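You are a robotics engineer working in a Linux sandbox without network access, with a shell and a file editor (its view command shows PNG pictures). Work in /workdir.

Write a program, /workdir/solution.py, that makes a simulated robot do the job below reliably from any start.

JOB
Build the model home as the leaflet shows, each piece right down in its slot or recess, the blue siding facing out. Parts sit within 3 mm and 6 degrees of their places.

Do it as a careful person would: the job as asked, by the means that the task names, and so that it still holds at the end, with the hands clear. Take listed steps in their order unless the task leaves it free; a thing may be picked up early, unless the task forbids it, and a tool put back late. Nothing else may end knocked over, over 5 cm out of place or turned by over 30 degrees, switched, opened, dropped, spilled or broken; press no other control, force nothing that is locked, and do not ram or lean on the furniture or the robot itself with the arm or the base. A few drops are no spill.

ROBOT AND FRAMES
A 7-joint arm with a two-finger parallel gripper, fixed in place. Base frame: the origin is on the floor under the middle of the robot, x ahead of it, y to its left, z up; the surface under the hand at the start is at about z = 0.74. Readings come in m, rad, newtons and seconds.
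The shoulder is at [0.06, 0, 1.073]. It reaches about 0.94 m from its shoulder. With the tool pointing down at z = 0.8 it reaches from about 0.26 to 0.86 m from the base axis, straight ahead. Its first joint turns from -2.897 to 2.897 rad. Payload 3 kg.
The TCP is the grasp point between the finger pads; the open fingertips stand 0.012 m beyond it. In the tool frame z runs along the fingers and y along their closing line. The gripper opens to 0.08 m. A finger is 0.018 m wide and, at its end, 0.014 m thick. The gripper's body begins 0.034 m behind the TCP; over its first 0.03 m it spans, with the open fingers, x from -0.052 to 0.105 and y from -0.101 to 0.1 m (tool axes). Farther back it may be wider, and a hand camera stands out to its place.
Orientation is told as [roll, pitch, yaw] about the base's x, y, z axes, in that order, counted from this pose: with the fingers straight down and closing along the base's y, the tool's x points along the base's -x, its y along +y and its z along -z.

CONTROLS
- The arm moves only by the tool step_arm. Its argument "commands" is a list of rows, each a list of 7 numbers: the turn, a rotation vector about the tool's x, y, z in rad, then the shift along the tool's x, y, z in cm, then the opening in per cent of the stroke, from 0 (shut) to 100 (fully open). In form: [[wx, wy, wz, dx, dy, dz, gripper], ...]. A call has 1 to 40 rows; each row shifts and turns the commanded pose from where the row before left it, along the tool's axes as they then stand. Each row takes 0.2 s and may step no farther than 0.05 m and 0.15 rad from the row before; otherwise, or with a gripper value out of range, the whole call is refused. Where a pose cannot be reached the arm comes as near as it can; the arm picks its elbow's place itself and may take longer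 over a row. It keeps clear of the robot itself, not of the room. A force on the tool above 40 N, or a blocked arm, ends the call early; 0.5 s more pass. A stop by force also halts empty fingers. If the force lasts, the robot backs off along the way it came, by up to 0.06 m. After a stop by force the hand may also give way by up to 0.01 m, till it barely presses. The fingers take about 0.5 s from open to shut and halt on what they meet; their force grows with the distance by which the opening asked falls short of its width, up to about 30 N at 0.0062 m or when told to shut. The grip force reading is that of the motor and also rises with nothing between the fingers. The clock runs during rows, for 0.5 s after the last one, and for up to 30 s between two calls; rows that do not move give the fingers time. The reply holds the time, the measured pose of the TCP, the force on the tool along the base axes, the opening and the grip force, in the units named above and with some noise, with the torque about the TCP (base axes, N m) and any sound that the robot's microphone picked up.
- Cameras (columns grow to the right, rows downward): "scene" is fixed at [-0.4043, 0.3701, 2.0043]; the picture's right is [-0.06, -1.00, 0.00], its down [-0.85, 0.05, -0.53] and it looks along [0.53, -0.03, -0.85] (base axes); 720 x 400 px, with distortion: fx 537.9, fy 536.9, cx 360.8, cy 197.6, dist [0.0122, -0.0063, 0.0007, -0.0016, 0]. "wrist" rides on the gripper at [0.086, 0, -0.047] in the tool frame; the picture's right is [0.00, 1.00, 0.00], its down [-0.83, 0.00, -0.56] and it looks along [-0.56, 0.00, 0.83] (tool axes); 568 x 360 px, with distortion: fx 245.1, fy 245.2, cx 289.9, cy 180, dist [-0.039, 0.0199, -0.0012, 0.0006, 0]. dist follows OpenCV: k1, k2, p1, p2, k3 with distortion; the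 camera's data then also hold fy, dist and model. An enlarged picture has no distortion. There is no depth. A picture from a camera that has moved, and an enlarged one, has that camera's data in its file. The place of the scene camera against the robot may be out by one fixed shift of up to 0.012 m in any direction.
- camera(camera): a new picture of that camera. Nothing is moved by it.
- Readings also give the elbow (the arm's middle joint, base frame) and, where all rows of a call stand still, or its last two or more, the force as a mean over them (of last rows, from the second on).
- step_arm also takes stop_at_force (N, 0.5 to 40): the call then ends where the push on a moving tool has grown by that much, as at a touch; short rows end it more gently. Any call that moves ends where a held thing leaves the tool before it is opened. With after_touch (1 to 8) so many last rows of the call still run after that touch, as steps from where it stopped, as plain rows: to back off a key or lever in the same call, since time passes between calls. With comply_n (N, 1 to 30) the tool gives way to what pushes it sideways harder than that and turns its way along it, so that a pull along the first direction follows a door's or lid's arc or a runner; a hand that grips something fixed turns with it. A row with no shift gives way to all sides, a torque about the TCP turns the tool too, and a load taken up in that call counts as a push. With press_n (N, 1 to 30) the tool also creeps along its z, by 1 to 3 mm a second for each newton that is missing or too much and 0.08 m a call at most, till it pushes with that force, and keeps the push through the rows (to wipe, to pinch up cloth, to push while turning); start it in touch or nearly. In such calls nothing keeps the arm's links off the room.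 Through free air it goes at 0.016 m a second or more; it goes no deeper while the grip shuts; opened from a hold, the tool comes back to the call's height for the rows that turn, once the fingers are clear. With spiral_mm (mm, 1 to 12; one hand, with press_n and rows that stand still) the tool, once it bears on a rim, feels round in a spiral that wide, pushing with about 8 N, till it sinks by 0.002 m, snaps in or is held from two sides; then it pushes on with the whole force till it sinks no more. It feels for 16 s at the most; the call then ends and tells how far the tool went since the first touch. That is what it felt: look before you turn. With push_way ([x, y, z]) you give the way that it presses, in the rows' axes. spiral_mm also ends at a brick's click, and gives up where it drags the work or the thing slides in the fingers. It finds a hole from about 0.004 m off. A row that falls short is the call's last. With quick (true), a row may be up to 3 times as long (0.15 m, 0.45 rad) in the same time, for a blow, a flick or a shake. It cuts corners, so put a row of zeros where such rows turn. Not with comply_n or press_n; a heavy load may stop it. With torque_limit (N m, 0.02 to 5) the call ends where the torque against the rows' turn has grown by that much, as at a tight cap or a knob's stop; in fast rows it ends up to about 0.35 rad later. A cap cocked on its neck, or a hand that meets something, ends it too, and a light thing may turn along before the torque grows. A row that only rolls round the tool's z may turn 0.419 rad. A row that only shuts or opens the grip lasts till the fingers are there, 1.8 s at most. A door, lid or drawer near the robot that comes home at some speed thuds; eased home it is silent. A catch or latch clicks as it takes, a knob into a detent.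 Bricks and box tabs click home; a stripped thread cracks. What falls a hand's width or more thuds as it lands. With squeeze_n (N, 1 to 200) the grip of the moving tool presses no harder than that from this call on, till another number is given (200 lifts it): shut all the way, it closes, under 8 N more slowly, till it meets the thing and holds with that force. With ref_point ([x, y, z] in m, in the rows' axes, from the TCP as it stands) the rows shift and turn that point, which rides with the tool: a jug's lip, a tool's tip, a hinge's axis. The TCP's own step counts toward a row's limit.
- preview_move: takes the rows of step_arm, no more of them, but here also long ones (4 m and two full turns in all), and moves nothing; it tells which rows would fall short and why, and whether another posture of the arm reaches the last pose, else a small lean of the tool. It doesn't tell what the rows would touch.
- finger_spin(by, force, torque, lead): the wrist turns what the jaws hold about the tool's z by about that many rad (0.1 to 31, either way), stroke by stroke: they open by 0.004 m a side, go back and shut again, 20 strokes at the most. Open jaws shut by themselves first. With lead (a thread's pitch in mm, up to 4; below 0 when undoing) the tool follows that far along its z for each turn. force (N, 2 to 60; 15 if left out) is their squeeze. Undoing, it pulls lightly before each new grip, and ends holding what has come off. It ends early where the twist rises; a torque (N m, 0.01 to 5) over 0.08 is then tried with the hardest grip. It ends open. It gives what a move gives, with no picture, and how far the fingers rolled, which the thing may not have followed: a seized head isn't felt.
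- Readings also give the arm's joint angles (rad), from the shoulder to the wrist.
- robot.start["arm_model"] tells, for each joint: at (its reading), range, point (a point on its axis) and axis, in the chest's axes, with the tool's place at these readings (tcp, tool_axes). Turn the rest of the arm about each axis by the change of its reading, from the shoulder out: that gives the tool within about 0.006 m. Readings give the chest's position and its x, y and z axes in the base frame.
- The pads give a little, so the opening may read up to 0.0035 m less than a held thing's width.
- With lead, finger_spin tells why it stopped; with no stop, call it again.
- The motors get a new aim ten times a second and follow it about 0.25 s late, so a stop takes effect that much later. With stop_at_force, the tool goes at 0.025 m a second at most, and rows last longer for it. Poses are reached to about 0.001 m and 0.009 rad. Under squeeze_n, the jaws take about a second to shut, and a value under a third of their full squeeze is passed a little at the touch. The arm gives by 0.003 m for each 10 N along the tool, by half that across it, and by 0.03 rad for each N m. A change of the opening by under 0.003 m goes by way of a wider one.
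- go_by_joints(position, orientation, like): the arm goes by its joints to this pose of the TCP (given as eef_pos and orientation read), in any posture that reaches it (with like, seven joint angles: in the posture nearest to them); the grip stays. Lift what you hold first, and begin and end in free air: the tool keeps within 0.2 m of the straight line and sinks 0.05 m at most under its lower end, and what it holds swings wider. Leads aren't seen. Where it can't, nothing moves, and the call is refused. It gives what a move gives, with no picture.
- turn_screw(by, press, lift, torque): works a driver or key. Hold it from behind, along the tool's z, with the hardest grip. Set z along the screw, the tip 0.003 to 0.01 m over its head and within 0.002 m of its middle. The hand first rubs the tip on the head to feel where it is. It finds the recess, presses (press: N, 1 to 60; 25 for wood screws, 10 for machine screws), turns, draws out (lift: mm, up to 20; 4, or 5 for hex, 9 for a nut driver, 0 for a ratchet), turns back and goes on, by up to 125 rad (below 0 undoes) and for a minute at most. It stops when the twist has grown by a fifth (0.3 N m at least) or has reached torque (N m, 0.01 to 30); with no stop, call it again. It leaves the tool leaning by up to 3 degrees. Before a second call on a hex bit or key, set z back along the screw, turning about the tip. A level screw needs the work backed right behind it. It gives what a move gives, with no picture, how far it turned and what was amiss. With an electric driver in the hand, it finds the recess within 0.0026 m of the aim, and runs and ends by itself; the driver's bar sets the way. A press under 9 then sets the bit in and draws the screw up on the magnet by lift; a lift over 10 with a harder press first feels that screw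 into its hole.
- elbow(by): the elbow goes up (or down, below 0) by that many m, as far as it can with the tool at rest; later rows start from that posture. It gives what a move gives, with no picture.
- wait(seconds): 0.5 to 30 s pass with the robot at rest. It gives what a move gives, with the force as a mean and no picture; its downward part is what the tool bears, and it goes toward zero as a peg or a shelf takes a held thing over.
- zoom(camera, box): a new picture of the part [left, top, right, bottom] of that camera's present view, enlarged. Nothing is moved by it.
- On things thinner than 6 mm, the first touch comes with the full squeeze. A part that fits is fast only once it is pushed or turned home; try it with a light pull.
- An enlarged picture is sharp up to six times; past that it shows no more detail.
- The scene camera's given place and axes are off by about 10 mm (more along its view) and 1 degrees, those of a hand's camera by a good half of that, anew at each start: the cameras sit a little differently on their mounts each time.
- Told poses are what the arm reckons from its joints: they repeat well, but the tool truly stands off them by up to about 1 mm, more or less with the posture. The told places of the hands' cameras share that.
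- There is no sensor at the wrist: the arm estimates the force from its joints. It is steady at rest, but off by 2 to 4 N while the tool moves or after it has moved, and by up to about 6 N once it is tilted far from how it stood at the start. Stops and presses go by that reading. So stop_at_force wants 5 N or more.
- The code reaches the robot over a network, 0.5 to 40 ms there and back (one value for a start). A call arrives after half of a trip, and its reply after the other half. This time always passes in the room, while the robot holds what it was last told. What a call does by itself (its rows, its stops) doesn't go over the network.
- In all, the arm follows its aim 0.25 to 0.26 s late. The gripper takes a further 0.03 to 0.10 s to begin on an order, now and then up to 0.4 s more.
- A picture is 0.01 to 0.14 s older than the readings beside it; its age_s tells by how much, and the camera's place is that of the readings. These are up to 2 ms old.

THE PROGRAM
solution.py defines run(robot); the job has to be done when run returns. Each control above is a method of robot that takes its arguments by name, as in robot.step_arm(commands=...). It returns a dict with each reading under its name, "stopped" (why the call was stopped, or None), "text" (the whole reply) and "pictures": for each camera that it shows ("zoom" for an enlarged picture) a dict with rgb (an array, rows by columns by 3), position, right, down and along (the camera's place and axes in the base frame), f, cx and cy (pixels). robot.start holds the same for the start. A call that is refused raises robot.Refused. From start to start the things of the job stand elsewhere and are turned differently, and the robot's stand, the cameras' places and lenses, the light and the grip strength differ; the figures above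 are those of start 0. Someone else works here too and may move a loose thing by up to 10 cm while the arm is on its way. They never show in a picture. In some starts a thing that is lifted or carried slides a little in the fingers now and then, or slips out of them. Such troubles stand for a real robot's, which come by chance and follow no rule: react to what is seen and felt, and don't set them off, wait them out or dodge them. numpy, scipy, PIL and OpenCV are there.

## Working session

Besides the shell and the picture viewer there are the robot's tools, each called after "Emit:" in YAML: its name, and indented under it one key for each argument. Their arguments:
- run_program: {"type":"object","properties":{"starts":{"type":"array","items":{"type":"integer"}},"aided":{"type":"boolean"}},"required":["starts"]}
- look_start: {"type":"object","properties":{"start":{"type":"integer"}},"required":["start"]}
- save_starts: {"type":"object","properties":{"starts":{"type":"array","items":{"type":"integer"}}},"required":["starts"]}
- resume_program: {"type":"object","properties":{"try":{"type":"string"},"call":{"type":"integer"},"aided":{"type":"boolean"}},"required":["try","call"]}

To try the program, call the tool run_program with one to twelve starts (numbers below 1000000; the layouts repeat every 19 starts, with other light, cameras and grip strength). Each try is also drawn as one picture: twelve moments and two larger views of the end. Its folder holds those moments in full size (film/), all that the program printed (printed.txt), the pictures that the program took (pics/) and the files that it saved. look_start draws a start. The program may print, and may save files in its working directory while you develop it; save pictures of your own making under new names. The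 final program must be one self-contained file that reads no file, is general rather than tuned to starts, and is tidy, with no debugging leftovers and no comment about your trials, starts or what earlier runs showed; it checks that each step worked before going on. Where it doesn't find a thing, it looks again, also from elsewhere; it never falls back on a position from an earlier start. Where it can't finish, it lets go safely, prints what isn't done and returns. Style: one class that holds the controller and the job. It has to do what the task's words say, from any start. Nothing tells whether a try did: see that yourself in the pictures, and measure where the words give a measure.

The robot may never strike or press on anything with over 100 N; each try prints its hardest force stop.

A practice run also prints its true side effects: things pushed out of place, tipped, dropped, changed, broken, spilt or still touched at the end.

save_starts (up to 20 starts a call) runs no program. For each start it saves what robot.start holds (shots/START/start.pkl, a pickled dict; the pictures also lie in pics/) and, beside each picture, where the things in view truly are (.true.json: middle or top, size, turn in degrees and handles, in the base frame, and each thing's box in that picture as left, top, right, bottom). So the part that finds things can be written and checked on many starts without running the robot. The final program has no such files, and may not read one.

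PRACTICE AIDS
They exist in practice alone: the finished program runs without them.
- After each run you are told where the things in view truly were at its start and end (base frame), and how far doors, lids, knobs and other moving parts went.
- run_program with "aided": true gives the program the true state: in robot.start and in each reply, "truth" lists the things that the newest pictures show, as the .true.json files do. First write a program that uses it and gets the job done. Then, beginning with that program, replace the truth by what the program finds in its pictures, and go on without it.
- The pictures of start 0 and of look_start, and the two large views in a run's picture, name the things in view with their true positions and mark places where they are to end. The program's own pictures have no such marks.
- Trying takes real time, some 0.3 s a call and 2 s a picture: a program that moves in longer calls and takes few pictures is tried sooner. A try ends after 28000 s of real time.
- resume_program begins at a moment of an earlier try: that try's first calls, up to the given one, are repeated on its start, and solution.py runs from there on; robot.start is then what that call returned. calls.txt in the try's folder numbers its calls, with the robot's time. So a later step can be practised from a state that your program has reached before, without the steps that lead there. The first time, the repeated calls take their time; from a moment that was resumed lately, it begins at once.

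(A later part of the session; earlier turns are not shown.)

```bash
cd /workdir; cat dev/src/40_arm.py; sed -n 1,370p dev/src/50_builder.py
```

```text
# ---------------------------------------------------------------- the arm's kinematics

def arm_from(start):
    """The arm as its joints' axes, points and ranges at one set of readings."""
    model = start['arm_model']
    chest = twist(1000 * np.array(start['chest position']))
    tool = twist(1000 * np.array(model['tcp']))
    tool[:3, :3] = Rotation.from_matrix(np.array(model['tool_axes']).T).as_matrix()
    return Record(at=np.array(model['at']), range=np.array(model['range']), axes=unit(np.array(model['axis'])),
                  points=apply(chest, 1000 * np.array(model['point'])), tool=chest @ tool)


def forward(arm, joints):
    """The tool's pose, and a point on each joint's axis with that axis."""
    pose, points, axes = np.eye(4), [], []
    for point, axis, angle in zip(arm.points, arm.axes, joints - arm.at):
        points.append(apply(pose, point))
        axes.append(pose[:3, :3] @ axis)
        turn = twist(turn=axis * angle)
        turn[:3, 3] = point - turn[:3, :3] @ point
        pose = pose @ turn
    return pose @ arm.tool, np.array(points), np.array(axes)


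def settle(arm, tool, joints):
    """Joint angles for a tool pose, found from given ones with the third joint kept; None if there are none."""
    joints = np.array(joints, float)
    for _ in range(20):
        pose, points, axes = forward(arm, joints)
        miss = np.r_[(tool - pose)[:3, 3] / 400, turn_of(tool @ inverse(pose))]
        if abs(miss).max() < 2e-4:
            low = arm.range[6].mean() - np.pi
            joints[6] = (joints[6] - low) % (2 * np.pi) + low
            margin = np.minimum(joints - arm.range[:, 0], arm.range[:, 1] - joints)
            return joints if margin.min() > 0.08 and joints[3] > 0.62 and abs(joints[4]) < 2 else None
        slopes = np.c_[np.cross(axes, pose[:3, 3] - points) / 400, axes]
        slopes[2] = 0
        step = slopes @ np.linalg.solve(slopes.T @ slopes + 1e-4 * np.eye(6), miss)
        joints += step / max(1, 2 * abs(step).max())
    return None


def posture(arm, tool):
    """A posture for a tool pose with the elbow up, or swung aside as little as will do; None if there is none."""
    if np.linalg.norm(apply(tool, (0, 0, -207)) - SHOULDER) > 810:
        return None
    angle = heading(tool[:3, 3])
    roll = angle - yaw_of_hand(tool)
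    for swing in (0, 0.4, -0.4, 0.8, -0.8):
        joints = settle(arm, tool, [angle - 0.7 * swing, 0.3, swing, 1.9, 0, 1.0, roll])
        if joints is not None:
            return joints
    return None


def link_points(arm, joints):
    """Points along the middle of the forearm and wrist."""
    tool, points, _ = forward(arm, joints)
    ends = [points[3], points[4], apply(tool, (0, 0, -210)), apply(tool, (0, 0, -170))]
    return np.concatenate([a + (b - a) * np.linspace(0, 1, 6)[:, None] for a, b in zip(ends, ends[1:])])


# ---------------------------------------------------------------- the controller and the job

LINK_RADIUS = 62.0
ROOMY = 9.0
SURE, LIKELY = 1.4, 1.1

# The doubt in a pose's three shifts and three turns.
ON_TABLE = (4, 4, 0.6, 0.004, 0.004, 0.1)
AS_EXAMINED = (1, 1, 0.1, 0.002, 0.002, 0.02)
AS_SIGHTED = (1, 1, 0.6, 0.0015, 0.0015, 0.005)
IN_FINGERS = (0.8, 0.7, 2.5, 0.004, 0.04, 0.006)
ANYHOW = (2, 2, 2, 0.06, 0.06, 0.05)

# Where to feel for an opening, along and across the finger pads.
FEELERS = ((0, 0), (1.4, 0), (-1.4, 0), (0, 1.2), (0, -1.2), (2.8, 0), (-2.8, 0),
           (1.4, 1.2), (-1.4, -1.2), (1.4, -1.2), (-1.4, 1.2), (4.2, 0), (-4.2, 0))


class Setback(Exception):
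    """A step did not work out and has to be tried anew."""


class Impasse(Exception):
    """The job cannot be finished."""


class Builder:
    """Moves the arm, keeps track of where everything is and builds the home."""

    def __init__(self, robot):
        self.robot = robot
        self.arm = arm_from(robot.start)
        self.read(robot.start)
        self.aim, self.opening = self.tool, 80.0
        self.wrist = robot.start['pictures']['wrist']
        self.told_mount = inverse(self.tool) @ self.told_pose(self.wrist)
        self.mount, self.bias = np.eye(4), np.zeros(3)
        self.white = np.float32([-0.06, 0.06, 5.28])
        self.plot = self.rack = self.leaflet = self.table_top = self.table_room = None
        self.house, self.plot_lost = PLOT, False
        self.held = self.grip = self.skew = self.held_width = None
        self.pieces = [Record(step=step, name=name, body=SHAPES[name], home=home, aside=aside, slot=None, pose=None,
                              guesses=[], refused=[], placed=False) for step, (name, home, aside) in enumerate(BUILD)]
        for name, slot in IN_RACK:
            next(piece for piece in self.pieces if piece.name == name and piece.slot is None).slot = slot

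    # ------------------------------------------------------------ moving

    def read(self, reply):
        self.tool = twist(1000 * np.array(reply['eef_pos']))
        self.tool[:3, :3] = Rotation.from_euler('xyz', reply['orientation']).as_matrix() * (-1, 1, -1)
        self.joints = np.array(reply['joint angles'])
        self.width = 1000 * reply['width']
        self.force = np.array(reply['force'])
        self.stopped = reply['stopped']

    def rows(self, commands, **options):
        """Runs rows of a turn and a shift in mm, with the present opening."""
        commands = [[*map(float, row[:3]), *(float(mm) / 10 for mm in row[3:]), self.opening / 0.8] for row in commands]
        self.read(self.robot.step_arm(commands=commands, **options))

    def glide(self, goal, pace=25.0, **options):
        """Moves the tool straight to a pose, so many mm a row. True if nothing stopped it."""
        way, turn = (goal - self.aim)[:3, 3], turn_of(inverse(self.aim) @ goal)
        count = int(np.clip(np.ceil(max(np.linalg.norm(way) / pace, np.linalg.norm(turn) / 0.1)), 1, 39))
        commands = [[*turn / count, *way / count @ (self.aim @ twist(turn=turn * k / count))[:3, :3]] for k in range(count)]
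        self.rows(commands + [[0] * 6], **options)
        if not self.stopped:
            self.aim = goal
        elif options and np.linalg.norm(turn) < 0.02:
            self.aim = at(*unit(way) * (unit(way) @ (self.tool - goal)[:3, 3])) @ goal
        else:
            self.aim = self.tool
        return not self.stopped

    def reach(self, goal, pace=25.0):
        """Glides through free air and takes out any miss beyond the arm's own coarseness."""
        for _ in range(3):
            if not self.glide(goal, pace):
                return False
            miss = (goal - self.tool)[:3, 3]
            if np.hypot(*miss[:2]) < 1.0 and abs(miss[2]) < 1.5 and np.linalg.norm(turn_of(inverse(goal) @ self.tool)) < 0.012:
                return True
            self.aim = self.tool
        return np.linalg.norm(miss) < 3.0

    def set_fingers(self, opening):
        self.opening = float(np.clip(opening, 0, 80))
        self.rows([[0] * 6] * 2)

    def hop(self, joints):
        """Goes to a posture by the joints, or else straight to its tool pose."""
        goal = forward(self.arm, joints)[0]
        angles = Rotation.from_matrix(goal[:3, :3] * (-1, 1, -1)).as_euler('xyz')
        try:
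            self.read(self.robot.go_by_joints(position=(goal[:3, 3] / 1000).tolist(), orientation=angles.tolist(),
                                              like=joints.tolist()))
            self.aim = self.tool if self.stopped else goal
            return not self.stopped
        except self.robot.Refused:
            return self.reach(goal)

    def obstacles(self, without=None, ahead=False):
        """Everything known to stand on the table, as (shape, pose) pairs; ahead: at that piece's turn."""
        things = [(PLOT, self.plot), (RACK, self.rack), self.leaflet or (None, None)]
        things += [(piece.body, self.plot @ piece.home if piece.placed or (ahead and piece.step < without.step) else piece.pose)
                   for piece in self.pieces if piece is not without and piece is not self.held]
        return [thing for thing in things if thing[1] is not None]

    def room(self, joints, obstacles):
        """How much room the hand, what it holds and the forearm have in a posture."""
        tool = forward(self.arm, joints)[0]
        points = [PALM.hull[::3], fingers(round(max(self.opening, self.width))).hull[::6]]
        if self.held:
            points.append(apply(self.grip, self.held.body.hull[::2]))
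        return min(clearance(apply(tool, np.concatenate(points)), obstacles),
                   clearance(link_points(self.arm, joints), obstacles, 60 + LINK_RADIUS) - LINK_RADIUS)

    def travel(self, goal):
        """Brings the tool to a pose: up as far as need be, across by the joints, and down."""
        obstacles = self.obstacles() + [TABLE_TOP]
        final = posture(self.arm, goal)
        if final is None:
            raise Setback('a pose is out of reach')
        lowest, routes = min(self.aim[2, 3], goal[2, 3]), []
        for level in lowest + np.array([0, 15, 30, 50, 70, 95, 120, 150, 190, 240, 300, 380]):
            start, end = (at(z=max(level - pose[2, 3], 0)) @ pose for pose in (self.aim, goal))
            first, last = settle(self.arm, start, self.joints), settle(self.arm, end, final)
            if last is not None:
                first = self.joints if first is None else first
                count = int(abs(last - first).max() / 0.05) + 2
                room = min(self.room(joints, obstacles) for joints in np.linspace(first, last, count))
                routes.append((room, start, first, last))
                if room > 22:
                    break
        room, start, first, last = best_of(routes)
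        if room < 6:
            raise Setback('there is no free way for the arm')
        hops = int(np.ceil((abs(last - first) / (0.6, 0.5, 1, 0.7, 1, 1, 2.2)).max() + 1e-6))
        arrived = start[2, 3] - self.aim[2, 3] < 1 or self.glide(start)
        for joints in np.linspace(first, last, hops + 1)[1:]:
            arrived = arrived and self.hop(joints)
        if not (arrived and (np.allclose(self.aim[:3, 3], goal[:3, 3], atol=0.5) or self.reach(goal))):
            raise Setback(f'the arm was stopped on its way ({self.stopped})')

    # ------------------------------------------------------------ looking

    @staticmethod
    def told_pose(picture):
        pose = twist(1000 * np.array(picture['position']))
        pose[:3, :3] = Rotation.from_matrix(np.array([picture[k] for k in ('right', 'down', 'along')]).T).as_matrix()
        return pose

    def place_camera(self, view):
        """Gives a view its camera's and tool's pose as they are best known."""
        view.told = at(*-self.bias) @ view.reported
        view.camera, view.tool = view.told @ self.mount, view.told @ inverse(self.told_mount)
        view.screens = [(fingers(round(view.width), 3), view.tool), (PALM_ALONE, view.tool)]
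        view.white = self.white
        return view

    def photograph(self, box):
        picture = self.robot.zoom(camera='wrist', box=[float(side) for side in box])['pictures']['zoom']
        rgb = np.ascontiguousarray(picture['rgb'][..., :3])
        return self.place_camera(Record(
            rgb=rgb, image=np.log(np.float32(rgb) + 25), focal=picture['f'], maps={}, width=self.width,
            centre=np.array([picture['cx'], picture['cy']]), reported=self.told_pose(picture), reading=self.tool))

    def look(self, points, margin=10.0):
        """A picture enlarged on some points, with so many mm around them."""
        lens = Record(camera=self.tool @ self.told_mount @ self.mount, focal=self.wrist['f'],
                      centre=np.array([self.wrist['cx'], self.wrist['cy']]))
        size = np.array(self.wrist['rgb'].shape[1::-1], float)
        pixels, spare = project(lens, points), margin * scale(lens, points.mean(0))
        low, high = np.clip(pixels.min(0) - spare, 0, size), np.clip(pixels.max(0) + spare, 0, size)
        half = size / 2 * np.clip(((high - low) / size).max(), 0.2, 1)
        middle = np.clip((low + high) / 2, half, size - half)
        return self.photograph([*(middle - half), *(middle + half)])

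    def vantage(self, point, distance, yaw, tilt=0.0, slant=0.42):
        """The tool pose that puts the camera so far from a point, which it sees this far off the fingers' line."""
        pose = hand_pose((0, 0, 0), yaw, tilt)
        eye = (self.told_mount @ self.mount)[:3, 3]
        return at(*(point - apply(pose, eye + distance * np.array([-np.sin(slant), 0, np.cos(slant)])))) @ pose

    def go_and_face(self, point, distance, yaws, tilts=(0.0, 0.2, -0.2, 0.4, 0.6), slant=0.42):
        """Goes to the first free vantage on a point among some yaws; returns that yaw, or None."""
        obstacles = self.obstacles() + [TABLE_TOP]
        for farther, yaw, tilt in itertools.product((0, 70, 150), yaws, tilts):
            goal = self.vantage(point, distance + farther, yaw, tilt, slant)
            joints = posture(self.arm, goal)
            if joints is not None and self.room(joints, obstacles) > 30:
                self.travel(goal)
                return yaw
        return None

    def survey(self, offset=0.0):
        """Pictures of all the table within reach, from high up."""
        self.set_fingers(80)
        angles = np.radians([-40, -10, 20, 50, 80]) + offset
        if heading(self.tool[:3, 3]) > angles.mean():
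            angles = angles[::-1]
        views = []
        self.reach(at(z=max(0, TABLE + 400 - self.aim[2, 3])) @ self.aim)
        for angle in angles:
            self.travel(hand_pose(polar(430, angle, TABLE + 460), angle, -0.2))
            views += [self.photograph((142, top, 426, top + 180)) for top in (0, 140)]
        return views

    def free_spots(self, others, spacing, middle=(400, 100), reach=900):
        """Spots on the table around a point, within the arm's reach and beside the other things."""
        spots = np.array([*middle[:2], TABLE]) + lattice(reach, spacing)
        spots = spots[charted(self.table_top, spots) & (np.linalg.norm((spots - SHOULDER)[:, :2], axis=1) < 980)]
        for other, pose in others:
            local = apply(inverse(pose), spots)[:, :2]
            spots = spots[~((local > other.low[:2] - 5) & (local < other.high[:2] + 5)).all(1)]
        return spots

    def search_table(self, body, views, others, *area, like_turns=1):
        """The distinct poses in which the views may show a body standing beside the others, the likeliest first."""
        spots = self.free_spots(others, 1.5 * grain(body), *area)
        fixtures, poses = [thing for thing in others if thing[0] is PLOT or thing[0] is RACK], []
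        for score, pose in search(body, turns(body, 2 * np.pi / like_turns), views, [], spots):
            distinct = all(np.linalg.norm((pose - other)[:3, 3]) > 25 for other in poses)
            if score > 0.3 and distinct and clearance(apply(pose, body.hull), fixtures) > -2:
                poses.append(pose)
        return poses

    def look_around(self, pose, body):
        """A picture from high up of a body and of all the places to which it may have been moved."""
        middle, reach = apply(pose, body.middle), 110 + body.radius
        self.go_and_face(middle, 380, heading(middle) + np.array([0, 0.8, -0.8]))
        return self.look(middle + lattice(reach, reach), 0)

    def find_plot(self, views):
        """Finds the plot, and on it learns how the camera really sits on the hand."""
        for guess in self.search_table(PLOT, views, [])[:2]:
            middle, close = apply(guess, (0, 0, FLOOR)), []
            angle = heading(middle)
            self.note('guess', None, guess, clearest(PLOT, guess, views, 1), '')
            pairs = self.find_leaflet(angle)
            for turn, tilt, slant, aside in ((-1.5, 0, 0.45, 0), (0, -0.15, 0.7, -70), (0, 0.5, 0.4, 0),
                                             (0, -0.15, 0.7, 70), (1.5, 0, 0.45, 0)):
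                point = middle + aside * np.array([-np.sin(angle), np.cos(angle), 0])
                if self.go_and_face(point, 290, [angle + k * turn for k in (1, 0.7, 0.4)], [tilt], slant) is not None:
                    close.append(self.look(middle + lattice(110, 110), 0))
            self.learn_told_mount(views + close)
            mount, plot, used = calibrate([self.place_camera(v) for v in close + clearest(PLOT, guess, views, 2)], guess)
            self.note('calibrate', None, plot, close, used)
            if used >= 4:
                self.mount, self.plot = mount, plot
                self.leaflet = leaning_board(triangulate(*map(self.place_camera, pairs)), angle) or self.leaflet
                return True
        return False

    def learn_told_mount(self, views):
        """Relates the camera's told poses, which are the finer ones, to the tool's readings."""
        slopes = np.concatenate([np.c_[view.reading[:3, :3], np.eye(3)] for view in views])
        offsets = np.concatenate([(view.reported - view.reading)[:3, 3] for view in views])
        shift, self.bias = np.linalg.lstsq(slopes, offsets, rcond=None)[0].reshape(2, 3)
        turn = Rotation.from_matrix([(inverse(view.reading) @ view.reported)[:3, :3] for view in views]).mean()
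        self.told_mount = twist(shift, turn.as_rotvec())

    def find_leaflet(self, angle):
        """Measures the leaflet's stand, the one tall thing near the plot, from a pair of pictures."""
        self.leaflet = None
        for tilt, radius in ((0.45, 480), (0.3, 580)):
            pair = []
            for side in (-45, 45):
                self.travel(hand_pose(polar(radius, angle + side / radius, TABLE + 430), angle, tilt))
                pair.append(self.photograph((85, 20, 483, 272)))
            self.leaflet = leaning_board(triangulate(*pair), angle)
            if self.leaflet:
                break
        return pair

    def find_pieces(self, views):
        """Gives the rack and every piece its likeliest places in the survey."""
        for rack in self.search_rack(views)[:1]:
            self.put_rack(rack)
        for name in ('roof', 'bed', 'tree', 'porch', 'sofa', 'steps', 'bathtub', 'kitchen counter'):
            for piece in (piece for piece in self.pieces if piece.name == name):
                piece.pose, *piece.guesses = self.search_piece(piece, views)[:3] or [None]

    def search_rack(self, views, *area):
        body = assembled(RACK, [(piece.body, piece.slot) for piece in self.pieces if piece.slot is not None], 8)
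        poses = self.search_table(body, views, [(PLOT, self.plot)], *area)[:2]
        return [pose @ at(yaw=flip) for pose in poses for flip in (0, np.pi)]

    def put_rack(self, rack):
        self.rack = rack
        for piece in self.pieces:
            if piece.slot is not None:
                piece.pose = rack @ piece.slot

    def search_piece(self, piece, views, *area):
        return self.search_table(piece.body, views, self.obstacles(piece), *area, like_turns=LIKE_TURNS.get(piece.name, 1))

    def sightings(self, piece, views, *area):
        """The poses in which the views may show a piece; a wall is looked for in its rack first."""
        for rack in self.search_rack(views, *area)[:3] if piece.slot is not None else ():
            self.put_rack(rack)
            yield piece.pose
        yield from self.search_piece(piece, views, *area)[:3]

    def likely_poses(self, piece):
        """Where a piece may be: where it was, near there, at its other places in the survey, or anywhere."""
        last = piece.pose
        if last is not None:
            yield last
            body, pose = (piece.body, last) if piece.slot is None else (RACK, self.rack)
            yield from self.sightings(piece, [self.look_around(pose, body)], pose[:3, 3], 130)
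        yield from piece.guesses
        yield from self.sightings(piece, self.survey(0.26))

    def sides(self, body, pose, views):
        """Adds close pictures of a body until it has been seen from two sides."""
        middle = apply(pose, body.middle)
        yaws = np.arctan2(pose[1, 0], pose[0, 0]) + QUARTER * np.arange(4)
        yaws = sorted(yaws, key=lambda yaw: abs(wrap(yaw - heading(middle))))
        for _ in range(2 - len(views)):
            if views:
                taken = yaw_of_hand(views[0].tool)
                yaws = [yaw for yaw in yaws if abs(np.sin(yaw - taken)) > 0.6] + [taken + 0.5, taken - 0.5]
            if self.go_and_face(middle, 190 + 0.6 * body.radius, yaws) is not None:
                views.append(self.look(apply(pose, body.corners), 16))
        return views

    def examine(self, piece, guess):
        """How well two close pictures show a piece near a guessed pose, and its pose in them."""
        body, screens, matches = piece.body, self.obstacles(piece), [(0, guess)]
        views, flips = self.sides(body, guess, []), [0] if piece.name in LIKE_TURNS else [0, np.pi]
        for flip in flips if views else ():
            pose = climb(body, guess @ at(yaw=flip), views, screens, 3, 0.7)[1]
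            pose = fit(body, pose, views, screens, ON_TABLE, reaches=(1.5, 1.2, 0.9, 0.9))
            score = rate(body, pose, views, screens, np.zeros((1, 3)), 0.7)[0]
            matches.append((score + min(support(body, pose, [view], screens, 0.9) for view in views), pose))
        best = best_of(matches)
        self.note('examine', piece, best[1], views, ' '.join('%.2f' % m[0] for m in matches[1:]))
        return best

    def note(self, *what):
        pass

    def locate(self, piece):
        """Makes sure of where a piece is, going through its likely poses until one is beyond doubt."""
        best, tried = (0, None), []
        for guess in self.likely_poses(piece):
            if all(apart(piece.body.corners, guess, other) > 5 for other in tried):
                merit, pose = self.examine(piece, guess)
                tried.append(pose)
                best = best_of([best, (merit, pose)])
                if merit > SURE:
                    break
        if best[0] < LIKELY:
            raise Impasse(f'the {piece.name} was not found')
        piece.pose = best[1]

    def sight_plot(self):
        """Corrects the plot's pose from a picture; False if that shows the plot to be elsewhere."""
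        view, start = self.look(apply(self.plot, self.house.corners), 0), levelled(self.plot)
        screens = [(piece.body, view.tool @ self.grip if piece is self.held else piece.pose)
                   for piece in self.pieces if not piece.placed and piece.pose is not None]
        if visible_edges(self.house, start, view, screens).weights.sum() < 25:
            return True
        matches = []
        for guess, doubt in ((start, 0), (climb(self.house, start, [view], screens, 3, 0.75)[1], 0.1)):
            pose = fit(self.house, guess, [view], screens, AS_SIGHTED, reaches=(1.8, 1.2, 0.9, 0.9))
            matches.append((support(self.house, pose, [view], screens, least=25) - doubt, pose))
        merit, pose = best_of(matches)
```

```bash
cd /workdir; sed -n 371,740p dev/src/50_builder.py
```

```text
        self.note('plot', None, pose, [view], ' '.join('%.2f' % m[0] for m in matches))
        if merit > 0.55:
            self.plot = pose
        return merit > 0.55

    def find_plot_again(self):
        """Finds the plot after it has been moved."""
        for look in (lambda: [self.look_around(self.plot, PLOT)], lambda: self.survey(0.26)):
            for self.plot in self.search_table(self.house, look(), [])[:2]:
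                middle = apply(self.plot, self.house.middle)
                if self.go_and_face(middle, 300, heading(middle) + np.array([0, 0.8, -0.8])) is not None and self.sight_plot():
                    return
        raise Impasse('the plot was not found again')

    def pads(self):
        """A frame in the tool's, at the held piece's middle: along the finger pads, across them and up the piece."""
        frame = at(*apply(self.grip, self.held.body.middle))
        along = unit(np.cross((0, 1, 0), self.grip[:3, 2]))
        frame[:3, :3] = np.c_[along, (0, 1, 0), np.cross(along, (0, 1, 0))]
        return frame

    def held_offset(self):
        """The shift and turn from where the held piece is thought to be to where it is seen; None if it isn't seen."""
        body, screens = self.held.body, self.obstacles()
        points = apply(self.grip, body.hull)
        view = self.look(apply(self.tool, points[points[:, 0] < 85]), 9)
        pose, frame = view.tool @ self.grip, view.tool @ self.pads()
        drops = -np.arange(-3, 12, 0.5)[:, None] * UP
        lower = at(*drops[rate(body, pose, [view], screens, drops, 0.7).argmax()]) @ pose
        askew = climb(body, lower, [view], screens, 2.5, 0.6, frame @ twist(turn=(QUARTER, 0, 0)))[1]
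        matches = []
        for start, doubt in ((pose, 0), (lower, 0.08), (askew, 0.15)):
            seen = fit(body, start, [view], screens, IN_FINGERS, frame, reaches=(1.8, 1.4, 1.0, 0.7, 0.7))
            matches.append((support(body, seen, [view], screens, 0.5) - doubt, seen))
        merit, seen = best_of(matches)
        self.note('held', self.held, seen, [view], ' '.join('%.2f' % m[0] for m in matches))
        return step_to(pose, seen, frame) if merit > 0.45 else None

    def sight_held(self):
        """Checks that the piece is still held, and follows it if it has slid in the fingers."""
        self.check_grip()
        offset = self.held_offset()
        if offset is not None:
            offset -= self.skew
            slid = np.hypot(offset[0], offset[2]) > 1.3 or abs(offset[4]) > 0.025
            self.grip = nudged(self.grip, self.pads(), offset * (slid, 1, slid, 0, slid, 1))
            if slid:
                self.note('slid', self.held, self.tool @ self.grip, [], offset * (1, 1, 1, 1e3, 1e3, 1e3))

    # ------------------------------------------------------------ picking and placing

    def shaft(self, tool):
        """Postures at a tool pose and well above it; none if the arm can't move between the two."""
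        high = posture(self.arm, at(z=70) @ tool)
        low = None if high is None else settle(self.arm, at(z=-4) @ tool, high)
        return [] if low is None or abs(low - high).max() > 1 else [low, high]

    def ease(self, tool, opening, obstacles):
        """How freely the open hand stands at a pose, about in mm; 18 is ample."""
        palm = apply(tool, PALM.hull)
        around = min(clearance(palm, obstacles, 20), (palm[:, 2].min() - TABLE) / 1.5)
        if not charted(self.table_room, palm[palm[:, 2] < TABLE + 25]).all():
            around = min(around, 9)
        tips = clearance(apply(tool, fingers(round(min(opening, 80))).hull[::2]), obstacles[1:], 6)
        return min(around, 3 * tips, 18)

    def plan_carry(self, piece, start, end, obstacles, ways=None):
        """The best hold on a piece that leaves the hand free and within reach at a start, an end, or both."""
        count, plans = LIKE_TURNS.get(piece.name, 1), []
        likes = [np.eye(4)] if start is None else [at(yaw=2 * np.pi * turn / count) for turn in range(count)]
        for hold in ways or holds(piece.name):
            there = 18 if end is None else self.ease(end @ hold.pose, hold.width + 7, obstacles)
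            for like in likes if there > 2.5 else ():
                tools = [pose @ turn @ hold.pose for pose, turn in ((start, like), (end, np.eye(4))) if pose is not None]
                here = 18 if start is None else self.ease(tools[0], hold.width + 10, obstacles)
                if here > 2.5:
                    failures = sum(abs(tools[0] - other)[:3].max(0) @ (1, 1, 1, 0.02) < 0.7 for other in piece.refused)
                    merit = min(here, there) + 0.2 * (here + there) - hold.cost - 12 * failures
                    plans.append(Record(merit=merit, hold=hold, like=like, tools=tools, rest=None))
        best = Record(merit=-np.inf, hold=None)
        for plan in sorted(plans, key=lambda plan: -plan.merit):
            if plan.merit < best.merit:
                break
            ends = [joints for tool in plan.tools for joints in self.shaft(tool)]
            if len(ends) == 2 * len(plan.tools):
                plan.merit -= 0.5 * abs(ends[0][6] - ends[-2][6]) + 10 * max(0, 0.9 - min(joints[3] for joints in ends))
                free = min(clearance(link_points(self.arm, joints), obstacles, 80) for joints in ends) > LINK_RADIUS + 5
                if free and plan.merit > best.merit:
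                    best = plan
        return best

    def rests(self, piece, obstacles):
        """A few open spots on the table where a piece can be set down."""
        spots = self.free_spots(obstacles, 13)
        spots = spots[charted(self.table_room, spots) > piece.body.radius + 8]
        radius = np.linalg.norm((spots - SHOULDER)[:, :2], axis=1)
        room = np.array([clearance(spot[None] + 10 * UP, obstacles, 130) for spot in spots])
        chosen = []
        for i in np.argsort(0.25 * abs(radius - 540) - room):
            if len(chosen) < 5 and room[i] > piece.body.radius + 8 and all(np.linalg.norm(spots[i] - c) > 60 for c in chosen):
                chosen.append(spots[i])
        return chosen

    def plan_rest(self, piece):
        """How to move a piece to a rest from which it can well be carried to its place when its turn comes."""
        home, now, then = self.plot @ piece.home, self.obstacles(piece), self.obstacles(piece, ahead=True)
        first, last = self.plan_carry(piece, piece.pose, None, now), self.plan_carry(piece, None, home, then)
        best, bar = Record(merit=-np.inf, hold=None), -np.inf
        for spot in self.rests(piece, now + then) if first.hold and last.hold else ():
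            for rest in (at(*spot, turn * np.pi / 6) for turn in range(12)):
                onward = self.plan_carry(piece, rest, home, then, [last.hold])
                plan = self.plan_carry(piece, piece.pose, rest, now, [first.hold]) if onward.hold else onward
                if plan.merit + onward.merit > bar:
                    best, bar = plan, plan.merit + onward.merit
                    best.rest, best.merit = rest, min(plan.merit, onward.merit)
        return best

    def plan(self, piece):
        """How to carry a piece to its place: straight there, or by way of a rest if that gives much more room."""
        plan = self.plan_carry(piece, piece.pose, self.plot @ piece.home, self.obstacles(piece))
        if plan.merit < ROOMY and piece.name not in WALLS:
            detour = self.plan_rest(piece)
            plan = detour if detour.merit > plan.merit + 5 else plan
        return plan

    def hemmed_in(self, piece):
        """Whether a piece will be much harder to take hold of at its turn than it is now."""
        then = self.plan_carry(piece, piece.pose, None, self.obstacles(piece, ahead=True)).merit
        return then < ROOMY and self.plan_carry(piece, piece.pose, None, self.obstacles(piece)).merit > then + 5

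    def pick(self, piece, plan):
        """Takes a piece up, and checks that it is between the fingers."""
        body, hold = piece.body, plan.hold
        if hold is None:
            raise Setback('there is no way to take hold of it')
        piece.pose = piece.pose @ plan.like
        if abs(piece.pose[2, 3] - TABLE) < 3:
            piece.pose[2, 3] = TABLE
        rise = apply(piece.pose, body.corners)[:, 2].max() - apply(piece.pose @ hold.pose, fingers(0).corners)[:, 2].min()
        self.travel(at(z=rise + 25) @ piece.pose @ hold.pose)
        self.set_fingers(hold.width + 10)
        view, screens = self.look(apply(piece.pose, body.corners)), self.obstacles(piece)
        pose = fit(body, piece.pose, [view], screens, AS_EXAMINED, reaches=(1.8, 1.5, 1.2, 0.9, 0.9))
        share = support(body, pose, [view], screens, 0.9)
        self.note('pick', piece, pose, [view], '%.2f merit %.1f tilt %.2f final %s' % (share, plan.merit, np.arccos(-hold.pose[2, 2]), plan.rest is None))
        if share < 0.5:
            raise Setback('it has moved')
        piece.pose = pose
        grasp = pose @ hold.pose
        if not (self.reach(at(z=rise + 8) @ grasp) and self.glide(grasp, 4, stop_at_force=8)):
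            piece.refused.append(grasp)
            self.glide(at(z=rise + 25) @ self.aim)
            raise Setback('the hand met something')
        self.set_fingers(0)
        self.note('grasp', piece, pose, [], round(self.width, 1))
        if not -3.5 < self.width - hold.width < 1.5:
            self.set_fingers(hold.width + 10)
            self.glide(at(z=rise + 25) @ self.aim)
            raise Setback('the fingers missed it')
        off = inverse(self.tool) @ grasp
        self.held, self.held_width = piece, self.width
        self.grip = twist(off[:3, 3] * (1, 0, 1), turn_of(off) * (0, 1, 0)) @ inverse(hold.pose)
        offset, most = self.held_offset(), np.array([1.5, 0, 1.5, 0, 0.02, 0])
        self.skew = np.zeros(6) if offset is None else np.clip(offset, -most, most)
        self.glide(at(z=18) @ self.aim, 4)
        self.check_grip()

    def dropped(self):
        return self.width < self.held_width - 2.5

    def check_grip(self):
        if self.dropped():
            raise Setback('it slipped out of the fingers')

    def over(self, place, rise, shift=(0, 0)):
        """The tool pose that has the held piece so high above a place, shifted along and across the pads."""
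        tool = at(z=rise) @ place @ inverse(self.grip)
        return at(*(tool @ self.pads())[:3, :2] @ shift) @ tool

    def height_over(self, place):
        """How high the held piece's foot is above a place, at its highest corner."""
        return apply(inverse(place) @ self.tool @ self.grip, foot(self.held.body))[:, 2].max()

    def take_aim(self):
        """Looks at the held piece and at the plot below it."""
        self.sight_held()
        if not self.sight_plot():
            self.plot_lost = True
            raise Setback('the plot has been moved')

    def push_down(self, place, shift, force):
        """Lowers the held piece gently till it bears on something; returns its height over the place."""
        self.glide(self.over(place, -3.5, shift), 0.7, stop_at_force=force)
        self.note('down', self.held, self.tool @ self.grip, [], '%.1f %s' % (self.height_over(place), bool(self.stopped)))
        self.check_grip()
        return self.height_over(place)

    def try_opening(self, place, depth, shift):
        """Lowers the held piece into a place as far as it will go; returns the height that is left."""
        self.reach(self.over(place, depth + 3, shift), 3)
        self.note('entry', self.held, self.tool @ self.grip, [], shift)
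        height = self.push_down(place, shift, 5)
        for _ in range(3):
            before, height = height, self.push_down(place, shift, 8)
            if height > before - 0.7 or height < 0.5:
                break
        return height

    def insert(self, place, depth, take_aim):
        """Brings the held piece right down into a place, feeling about for the opening if it lands on the rim."""
        felt = []
        for shift in FEELERS:
            height = self.try_opening(place(), depth, shift)
            if height > 1.0:
                self.sight_held()
                height = self.height_over(place())
            if height < 1 + 0.2 * depth:
                return
            felt.append((height, shift))
            lowest, there = min(felt)
            self.glide(at(z=max(depth + 5 - height, 2)) @ self.aim, 3)
            if lowest < 0.7 * depth and max(felt)[0] - lowest > depth - 1:
                if self.try_opening(place(), depth, there) < lowest + 0.7:
                    return
                felt = []
                self.glide(at(z=depth + 3) @ self.aim, 3)
            take_aim()
        raise Setback('it does not go into its place')

    def place(self):
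        """Sets the held piece right down in its place, lets go and checks that it sits there."""
        piece = self.held
        depth = DEPTHS[piece.name]
        rise = max(self.house.high[2] - piece.home[2, 3], depth) + 24
        approach = at(*piece.aside) @ piece.home
        self.travel(self.over(self.plot @ approach, rise))
        self.take_aim()
        self.reach(self.over(self.plot @ approach, rise))
        if not self.glide(self.over(self.plot @ approach, depth + 12), 5, stop_at_force=8):
            raise Setback('it met something above its place')
        self.take_aim()
        self.insert(lambda: self.plot @ piece.home, depth, self.take_aim)
        self.let_go()
        piece.slot = None
        if not self.sits_right(piece):
            raise Setback('it does not sit right')
        piece.placed = True
        self.house = assembled(PLOT, [(other.body, other.home) for other in self.pieces if other.placed], 5)

    def sits_right(self, piece):
        """Whether pictures from two sides show a piece right down in its place; its pose is noted either way."""
        body, home, screens = piece.body, self.plot @ piece.home, self.obstacles(piece)
        views = self.sides(body, home, [self.look(apply(home, body.corners), 16)])
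        piece.pose = fit(body, piece.pose, views, screens, ANYHOW)
        share = support(body, piece.pose, views, screens, 0.9)
        height = apply(inverse(home) @ piece.pose, foot(body))[:, 2].max()
        miss = apart(body.middle, piece.pose, home)
        self.note('inspect', piece, piece.pose, views, '%.2f height %.1f miss %.1f' % (share, height, miss))
        return share > 0.45 and height < 1.5 + 0.2 * DEPTHS[piece.name] and miss < 3

    def set_down(self, place):
        """Stands the held piece on the table or back in the rack, and lets go."""
        self.travel(self.over(place, 35))
        self.sight_held()
        if self.held.slot is None:
            self.try_opening(place, 3, (0, 0))
        else:
            self.insert(lambda: place, 11, self.sight_held)
        self.let_go()

    def let_go(self):
        piece, self.held = self.held, None
        piece.pose = self.tool @ self.grip
        rise = apply(piece.pose, piece.body.corners)[:, 2].max() - apply(self.tool, fingers(0).corners)[:, 2].min()
        self.glide(at(z=min(self.tool[2, 3] - self.aim[2, 3], 4)) @ self.aim)
        self.set_fingers(self.held_width + 8)
        self.glide(at(z=rise + 25) @ self.aim, 8)

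    def recover(self):
        """After a setback: notes where a lost piece fell or puts a held one back, and finds a moved plot."""
        piece = self.held
        if piece:
            self.glide(at(z=30) @ self.aim, 6)
            if self.dropped():
                piece.pose, piece.slot, self.held = levelled(self.tool @ self.grip), None, None
                piece.pose[2, 3] = TABLE
            else:
                self.set_down(piece.pose)
        if self.plot_lost:
            self.find_plot_again()
            self.plot_lost = False

    # ------------------------------------------------------------ the job

    def get_bearings(self):
        """Finds the table, the plot, the leaflet and the pieces."""
        for offset in (0.0, 0.26):
            views = self.survey(offset)
            self.white = np.float32(np.median(table_tones(views), 0))
            self.table_top, self.table_room = chart_table([self.place_camera(view) for view in views])
            if self.find_plot(views):
                self.table_top, self.table_room = chart_table([self.place_camera(view) for view in views])
                return self.find_pieces(views)
        raise Impasse('the plot was not found')

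    def move_aside(self, piece):
        """Moves a piece to a rest where it will be easy to take hold of. True once that is done."""
        plan = self.plan_rest(piece)
        if plan.hold:
            self.pick(piece, plan)
            self.set_down(plan.rest)
        return True

    def install(self, piece):
        """Carries a piece to its place, or to a rest on the way there. True once it is in its place."""
        plan = self.plan(piece)
        self.pick(piece, plan)
        if plan.rest is None:
            self.place()
        else:
            self.set_down(plan.rest)
        return piece.placed

    def persist(self, step, piece):
        """Does a step with a piece, starting over after each setback."""
        for _ in range(6):
            try:
                self.recover()
                self.locate(piece)
                if step(piece):
                    return
            except Setback as setback:
                print(f'{piece.name}: {setback}')
        raise Impasse(f'the {piece.name} could not be put in its place')

    def build(self):
        """Puts all pieces in place in the leaflet's order. What the walls would hem in is moved before they go up."""
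        self.get_bearings()
        first_wall = next(piece for piece in self.pieces if piece.name in WALLS)
        for piece in self.pieces:
            for later in self.pieces[piece.step:] if piece is first_wall else ():
                if later.name not in WALLS and later.pose is not None and self.hemmed_in(later):
                    self.persist(self.move_aside, later)
            self.persist(self.install, piece)

    def retire(self):
        """Puts down what is still held, takes the hand clear and says what isn't done."""
        if self.held:
            try:
                self.plot_lost = False
                self.recover()
            except Setback:
                self.glide(at(z=TABLE - self.aim[2, 3]) @ self.aim, 15, stop_at_force=6)
                self.let_go()
        self.glide(at(z=max(0, TABLE + 260 - self.aim[2, 3])) @ self.aim)
        missing = [piece.name for piece in self.pieces if not piece.placed]
        print('Not in place: ' + ', '.join(missing) if missing else 'The model home is built.')


def run(robot):
    builder = Builder(robot)
    try:
        builder.build()
    except (Impasse, Setback) as trouble:
        print(f'Stopped: {trouble}')
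    finally:
        builder.retire()
```

```bash
cd /workdir; cat dev/hooks.py; cat dev/core.py; cat dev/n.sh; cat dev/mk.sh; cat dev/ed.py; ls dev; ls runs/015_start87 | head -20; ls runs/015_start87/pics | wc -l
```

```text
# ======== development hooks ========
import pickle, time, traceback, resource
np.set_printoptions(suppress=True, linewidth=200, precision=1)
class Spy:
    def __init__(s, robot, out):
        s.robot, s.out, s.start, s.Refused, s.n, s.truth, s.t = robot, out, robot.start, robot.Refused, 0, None, 0
    def __getattr__(s, name):
        def call(**k):
            s.n += 1
            try: r = getattr(s.robot, name)(**k)
            except s.Refused as e:
                s.out.write(f'   #{s.n} {name} REFUSED {e}\n'); raise
            s.truth = r.get('truth', s.truth); s.t = r.get('time', s.t)
            if (r.get('stopped') and 'as much as was asked' not in r['text']) or 'sound' in r.get('text', '') or 'heard' in r.get('text', ''):
                extra = [l[:130] for l in r['text'].split('\n') if l.split(':')[0] not in ('time','eef_pos','orientation','torque','finger_force','joint angles','elbow','chest position','chest axes','truth') and 'joints allow' not in l]
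                s.out.write(f'   #{s.n} {name} {extra}\n')
            return r
        return call
class Dev(Builder):
    def note(s, kind, piece, pose, views, info):
        spy = s.robot; name = 'model ' + (piece.name if piece else 'plot'); body = piece.body if piece else PLOT
        line = f'#{spy.n} t{spy.t:.0f} {kind} {name[6:]} {info}'
        mid = apply(pose, body.middle)
        if views and spy.truth:
            T = [t for t in spy.truth if t['name'] == name]
            if T:
                t = min(T, key=lambda t: np.linalg.norm(1000 * np.array(t['centre']) - mid))
                line += f" vs truth {mid - 1000 * np.array(t['centre'])} yaw {np.degrees(wrap(np.arctan2(pose[1,0],pose[0,0]) - np.radians(t['yaw']))):.1f} tilt {t['tilt']}"
        if kind == 'held':
            d = step_to(s.grip, inverse(views[0].tool) @ pose, s.pads()); line += f' by {d[:3]} {(1e3 * d[3:]).round()}'
        if kind == 'inspect': line += f' off {(inverse(s.plot) @ pose - piece.home)[:3, 3]} {(1e3 * turn_of(inverse(s.plot @ piece.home) @ pose)).round()}'
        if kind == 'plot': line += f' moved {(pose - s.plot)[:3, 3]} {(1e3 * turn_of(pose @ inverse(s.plot))).round()}'
        if kind in ('entry', 'down'):
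            d = step_to(s.plot @ piece.home, pose, s.tool @ s.pads()); line += f' off {d[:3]} {(1e3 * d[3:]).round()}'
        spy.out.write(line + '\n'); spy.out.flush()
        s.log.append(dict(n=spy.n, kind=kind, name=name[6:], step=piece and piece.step, pose=pose, info=info, truth=spy.truth if views else None, plot=s.plot, rack=s.rack, grip=s.grip, skew=s.skew, tool=s.tool, aim=s.aim,
            held=s.held and s.held.name, placed=[p.step for p in s.pieces if p.placed], poses=[p.pose for p in s.pieces],
            things=[(p.name, s.plot @ p.home if p.placed else p.pose, p is piece) for p in s.pieces if p is not s.held], views=[v.id for v in views]))
    def photograph(s, box):
        v = super().photograph(box); v.id = len(s.views)
        s.views.append(Record(id=v.id, n=s.robot.n, truth=s.robot.truth, focal=v.focal, width=v.width, centre=v.centre, reported=v.reported, reading=v.reading,
            png=cv2.imencode('.jpg', v.rgb[..., ::-1], [1, 96, cv2.IMWRITE_JPEG_SAMPLING_FACTOR, cv2.IMWRITE_JPEG_SAMPLING_FACTOR_444])[1]))
        return v
    def dump(s):
        keep = lambda v: {k: x for k, x in vars(s.place_camera(v)).items() if k != 'screens'}
        pickle.dump(dict(log=s.log, views=[keep(v) for v in s.views], mount=s.mount, told_mount=s.told_mount, bias=s.bias, plot=s.plot, white=s.white,
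            leaflet=s.leaflet and (vars(s.leaflet[0]), s.leaflet[1]), charts=(s.table_top, s.table_room)), open('log.pkl', 'wb'))
    def persist(s, step, piece):
        try: super().persist(step, piece)
        except Impasse as e:
            print('IMPASSE', e)
            if s.held: s.retire()
        s.dump()
def run(robot):
    out = open('notes.txt', 'w'); spy = Spy(robot, out); b = Dev(spy); b.log, b.views = [], []; t0 = time.time()
    import builtins
    def say(*a): out.write(f'#{spy.n} >>> ' + ' '.join(map(str, a)) + '\n'); builtins.print(*a)
    globals()['print'] = say
    try: b.build(); b.retire()
    except Exception: say(traceback.format_exc()[-900:])
    finally:
        out.write(f'real {time.time() - t0:.0f}s cpu {time.process_time():.0f}s rss {resource.getrusage(0).ru_maxrss // 1024} sim {spy.t:.0f}s calls {spy.n} pics {len(b.views)} mount {b.mount[:3, 3]} {1e3 * turn_of(b.mount)}\n'); out.close()
        b.dump()
import glob,os,pickle,sys
for f in sorted(glob.glob('/workdir/dev/src/[0-8]*.py')): exec(compile(open(f).read(),f,'exec'))
sys.path.insert(0,'/workdir/dev')
from mont import mont
from truth import log_truth
np.set_printoptions(suppress=True,linewidth=200,precision=2)
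def eefpose(r):
    P=np.eye(4);P[:3,:3]=Rotation.from_euler('xyz',r['orientation']).as_matrix()@np.diag([-1.,1,-1]);P[:3,3]=1000*np.array(r['eef_pos']);return P
def oldview(l,white=np.zeros(3,np.float32)):
    c=l['pic'];P=np.eye(4);P[:3,:3]=Rotation.from_matrix(np.array([c['right'],c['down'],c['along']]).T).as_matrix();P[:3,3]=1000*c['position']
    tool=eefpose(l['r'])
    return Record(rgb=c['rgb'],image=np.log(np.float32(c['rgb'])+25),focal=c['f'],centre=np.array([c['cx'],c['cy']]),told=P,camera=P,tool=tool,screens=[(fingers(round(1000*l['r']['width']),3),tool)],maps={},white=white,tag=l['tag'])
def overlay(v,items,screens=[],k=1):
    im=cv2.resize(v.rgb[:,:,::-1],None,fx=k,fy=k,interpolation=cv2.INTER_CUBIC)
    for b,p in items:
        e=visible_edges(b,p,v,screens)
        for q,w in zip(e.pixels,e.weights): cv2.circle(im,tuple(int(x) for x in ((q+.5)*k-.5)*16),14,(255,0,255) if w==1 else (0,255,255),-1,cv2.LINE_AA,4)
    return im
def tpose(t,z=TABLE): return at(1000*t['centre'][0],1000*t['centre'][1],z,np.radians(t['yaw']))
def table_white(views):
    t=np.concatenate([log_colours(v.rgb[::6,::6]).reshape(-1,3) for v in views])
    t=t[(t[:,2]>4.7)&(abs(t[:,0]+.08)<.17)&(abs(t[:,1]-.06)<.14)]
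    return np.float32(np.median(t,0))
def load(s):
    L=pickle.load(open(f'/workdir/runs/009_start{s}/log.pkl','rb'));T=log_truth(L)
    V=[oldview(l) for l in L if 'pic' in l];w=table_white([v for v in V if v.tag=='survey'])
    for v in V: v.white=w
    return V,T
STARTS=[19,20,22,24,25,27,28,32,33,34,35,37]
def loadrun(d):
    d=glob.glob(f'/workdir/runs/{d}*')[0];L=pickle.load(open(d+'/log.pkl','rb'));V=[]
    for v in L['views']:
        v=Record(**v);v.rgb=np.ascontiguousarray(cv2.imdecode(v.png,1)[...,::-1]);v.maps={};v.image=np.log(np.float32(v.rgb)+25)
        v.screens=[(fingers(round(v.width),3),v.tool),(PALM_ALONE,v.tool)];V.append(v)
    return L,V
def screens_of(e,V,own=False):
    s=[(PLOT,e['plot'])]*(e['kind']!='plot')+[(RACK,e['rack'])]+[(SHAPES[n],p) for n,p,me in e['things'] if p is not None and not me]
    if e['held'] and e['kind']=='plot': s.append((SHAPES[e['held']],V[e['views'][0]].tool@e['grip']))
    return s
def shownotes(d,pick,out='/workdir/dev/a.jpg',cols=4,k=.8):
    L,V=loadrun(d);ims=[]
    for e in L['log']:
        if e['views'] and pick(e):
            for i in e['views']:
                im=overlay(V[i],[(SHAPES.get(e['name'],PLOT),e['pose'])],screens_of(e,V));cv2.putText(im,f"#{V[i].n} {e['kind']} {e['name']}",(4,16),0,.55,(0,255,255),2);ims.append(im)
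    if out: mont(ims,cols,out,k)
    return ims
# usage: n.sh run pattern
sed -e 's/(array(//; s/ vs truth//; s/np.float64//g; s/  */ /g; s/\[ /[/g' /workdir/runs/$1*/notes.txt | grep -E "${2:-.}" | cut -c1-170
cd /workdir; cat dev/src/[0-8]*.py > solution.py
if [ "$1" != final ]; then cat dev/hooks.py >> solution.py; fi
python3 -m py_compile solution.py && wc -l solution.py; rm -rf __pycache__
def sub(f,a,b,n=1):
    s=open(f).read(); assert s.count(a)>=1,(f,a); open(f,'w').write(s.replace(a,b) if n==0 else s.replace(a,b,n))
def cut(f,a,b,new):
    s=open(f).read(); i=s.index(a); j=s.index(b,i) if b else len(s); open(f,'w').write(s[:i]+new+s[j:])
G='/workdir/dev/src/10_geometry.py';V='/workdir/dev/src/30_vision.py';B='/workdir/dev/src/50_builder.py';K='/workdir/dev/src/20_kit.py';A='/workdir/dev/src/40_arm.py';H='/workdir/dev/hooks.py'
a.jpg
a.png
b.jpg
base.py
c.jpg
cal.pkl
cal12.pkl
core.py
ed.py
fitparts.py
fitplot.py
geo.py
hooks.py
m0.jpg
m1.jpg
m2.jpg
m3.jpg
mk.sh
mont.py
n.sh
names.py
ortho.py
s19.jpg
s28.jpg
showlog.py
src
src_011
t1.py
t_cal.py
t_col.py
t_grip.py
t_plan.py
t_search.py
truth.py
calls.txt
film
film.png
log.pkl
notes.txt
pics
printed.txt
solution.py
920
```

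```bash
cd /workdir; for s in 57 58 62 64 65 72 74 75 85 86 87 88; do echo "== $s"; sh dev/n.sh 015_start$s '>>>|real |REFUSED|left the|sound' | head -30; done
```

```text
== 57
#94 >>> kitchen counter: it has moved
#601 >>> The model home is built.
real 1335s cpu 92s rss 339 sim 829s calls 601 pics 204 mount [2.1 2.4 2.4] [5.3 6. 8.6]
== 58
#164 >>> bathtub: it does not sit right
#223 >>> bathtub: it has moved
#371 >>> partition: it has moved
#505 >>> partition: it does not go into its place
#602 >>> partition: it does not go into its place
#694 >>> partition: it does not go into its place
#790 >>> partition: it does not go into its place
#796 >>> partition: the arm was stopped on its way (None)
#796 >>> IMPASSE the partition could not be put in its place
#807 >>> Not in place: partition, partition, window wall, end wall, end wall, door wall, roof, porch, steps, tree, tree
#876 >>> end wall: there is no way to take hold of it
#880 >>> end wall: there is no way to take hold of it
#884 >>> end wall: there is no way to take hold of it
#888 >>> end wall: there is no way to take hold of it
#892 >>> end wall: there is no way to take hold of it
#896 >>> end wall: there is no way to take hold of it
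#896 >>> IMPASSE the end wall could not be put in its place
#928 >>> end wall: it does not sit right
#1113 >>> door wall: it does not go into its place
#1200 >>> door wall: it does not go into its place
#1286 >>> door wall: it does not go into its place
#1373 >>> door wall: it does not go into its place
#1457 >>> door wall: it does not go into its place
#1541 >>> door wall: it does not go into its place
#1541 >>> IMPASSE the door wall could not be put in its place
#1632 >>> Not in place: partition, end wall, door wall, roof, porch, steps, tree, tree
#1802 >>> steps: it does not sit right
#1869 >>> steps: there is no way to take hold of it
#1874 >>> steps: there is no way to take hold of it
#1936 >>> steps: there is no way to take hold of it
== 62
#386 >>> porch: there is no way to take hold of it
#390 >>> porch: there is no way to take hold of it
#394 >>> porch: there is no way to take hold of it
#398 >>> porch: there is no way to take hold of it
#402 >>> porch: there is no way to take hold of it
#406 >>> porch: there is no way to take hold of it
#406 >>> IMPASSE the porch could not be put in its place
#601 >>> tree: it does not go into its place
#602 >>> tree: there is no free way for the arm
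#677 >>> Not in place: porch
real 1475s cpu 99s rss 332 sim 938s calls 677 pics 223 mount [7.5 -2. -8.4] [-1.7 -4.9 1.9]
== 64
#432 >>> steps: the hand met something
#445 >>> steps: the hand met something
#591 >>> The model home is built.
real 1318s cpu 98s rss 331 sim 872s calls 591 pics 185 mount [1.8 0.3 2. ] [6.9 1.4 -0.3]
== 65
#522 >>> The model home is built.
real 1185s cpu 81s rss 326 sim 752s calls 522 pics 173 mount [1.1 -4.9 12.9] [-0.4 -2.4 1.8]
== 72
#198 >>> kitchen counter: it does not go into its place
 #224 go_by_joints ['force: [5.3, 9.8, 0.7]', 'width: 0.0', 'stopped: the held thing left the tool; the commanded pose is now the measured one']
#224 >>> kitchen counter: the arm was stopped on its way (the held thing left the tool; the commanded pose is now the measured one)
#290 >>> IMPASSE the kitchen counter was not found
#634 >>> door wall: it does not go into its place
#712 >>> door wall: it does not sit right
 #890 go_by_joints ['force: [-0.2, -1.2, -1.3]', 'width: 0.0', 'heard: thud', 'stopped: the held thing left the tool; the commanded pose is now the measured one']
#890 >>> steps: the arm was stopped on its way (the held thing left the tool; the commanded pose is now the measured one)
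#1176 >>> tree: it does not go into its place
#1224 >>> Not in place: kitchen counter
real 2528s cpu 164s rss 338 sim 1656s calls 1224 pics 431 mount [-2.3 -4.3 -1.5] [-4.2 -6.9 7.6]
== 74
#386 >>> roof: there is no free way for the arm
#415 >>> roof: there is no free way for the arm
#426 >>> roof: there is no free way for the arm
#426 >>> roof: there is no free way for the arm
#426 >>> roof: there is no free way for the arm
#426 >>> roof: there is no free way for the arm
#426 >>> IMPASSE the roof could not be put in its place
#583 >>> Not in place: roof
real 1272s cpu 95s rss 328 sim 819s calls 583 pics 181 mount [4.5 -4.1 2.4] [-6.1 1.3 -5.6]
== 75
#388 >>> porch: it has moved
#529 >>> The model home is built.
real 1169s cpu 85s rss 338 sim 763s calls 529 pics 173 mount [-0.3 2.6 14.1] [-1.8 2.9 -7.3]
== 85
#589 >>> The model home is built.
real 1249s cpu 88s rss 334 sim 823s calls 589 pics 201 mount [-3.4 0.5 -10.1] [2.8 4.2 2. ]
== 86
#138 >>> bathtub: it has moved
#546 >>> tree: a pose is out of reach
#568 >>> tree: a pose is out of reach
#590 >>> tree: a pose is out of reach
#613 >>> tree: a pose is out of reach
#636 >>> tree: a pose is out of reach
#636 >>> IMPASSE the tree could not be put in its place
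#646 >>> Not in place: tree
#647 >>> Not in place: tree
real 1356s cpu 103s rss 338 sim 974s calls 647 pics 196 mount [0.3 -1.5 7. ] [-1.8 3.5 0.8]
== 87
#549 >>> roof: it does not go into its place
#681 >>> roof: it does not go into its place
#700 >>> roof: it has moved
#828 >>> roof: it does not go into its place
#909 >>> roof: it does not sit right
#1029 >>> roof: it does not go into its place
#1029 >>> IMPASSE the roof could not be put in its place
#1039 >>> Not in place: roof, porch, steps, tree, tree
#1146 >>> steps: it does not sit right
#1347 >>> IMPASSE the tree could not be put in its place
#1348 >>> Not in place: roof, tree
real 3288s cpu 262s rss 334 sim 1914s calls 1348 pics 458 mount [3.6 -3.5 4.4] [3.3 -8. -0.1]
== 88
#360 >>> door wall: it does not sit right
 #378 go_by_joints REFUSED it found no way there; nothing moved
 #490 step_arm ['force: [-1.6, -1.6, 0.0]', 'width: 0.0', 'heard: thud', 'stopped in row 7: the held thing left the tool; the commanded pose is now the measured one']
#490 >>> porch: the arm was stopped on its way (stopped in row 7: the held thing left the tool; the commanded pose is now the measured one)
#659 >>> tree: the plot has been moved
#710 >>> The model home is built.
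real 1534s cpu 118s rss 327 sim 1003s calls 710 pics 238 mount [10.4 -6.9 8. ] [1.5 -6.4 7.6]
```

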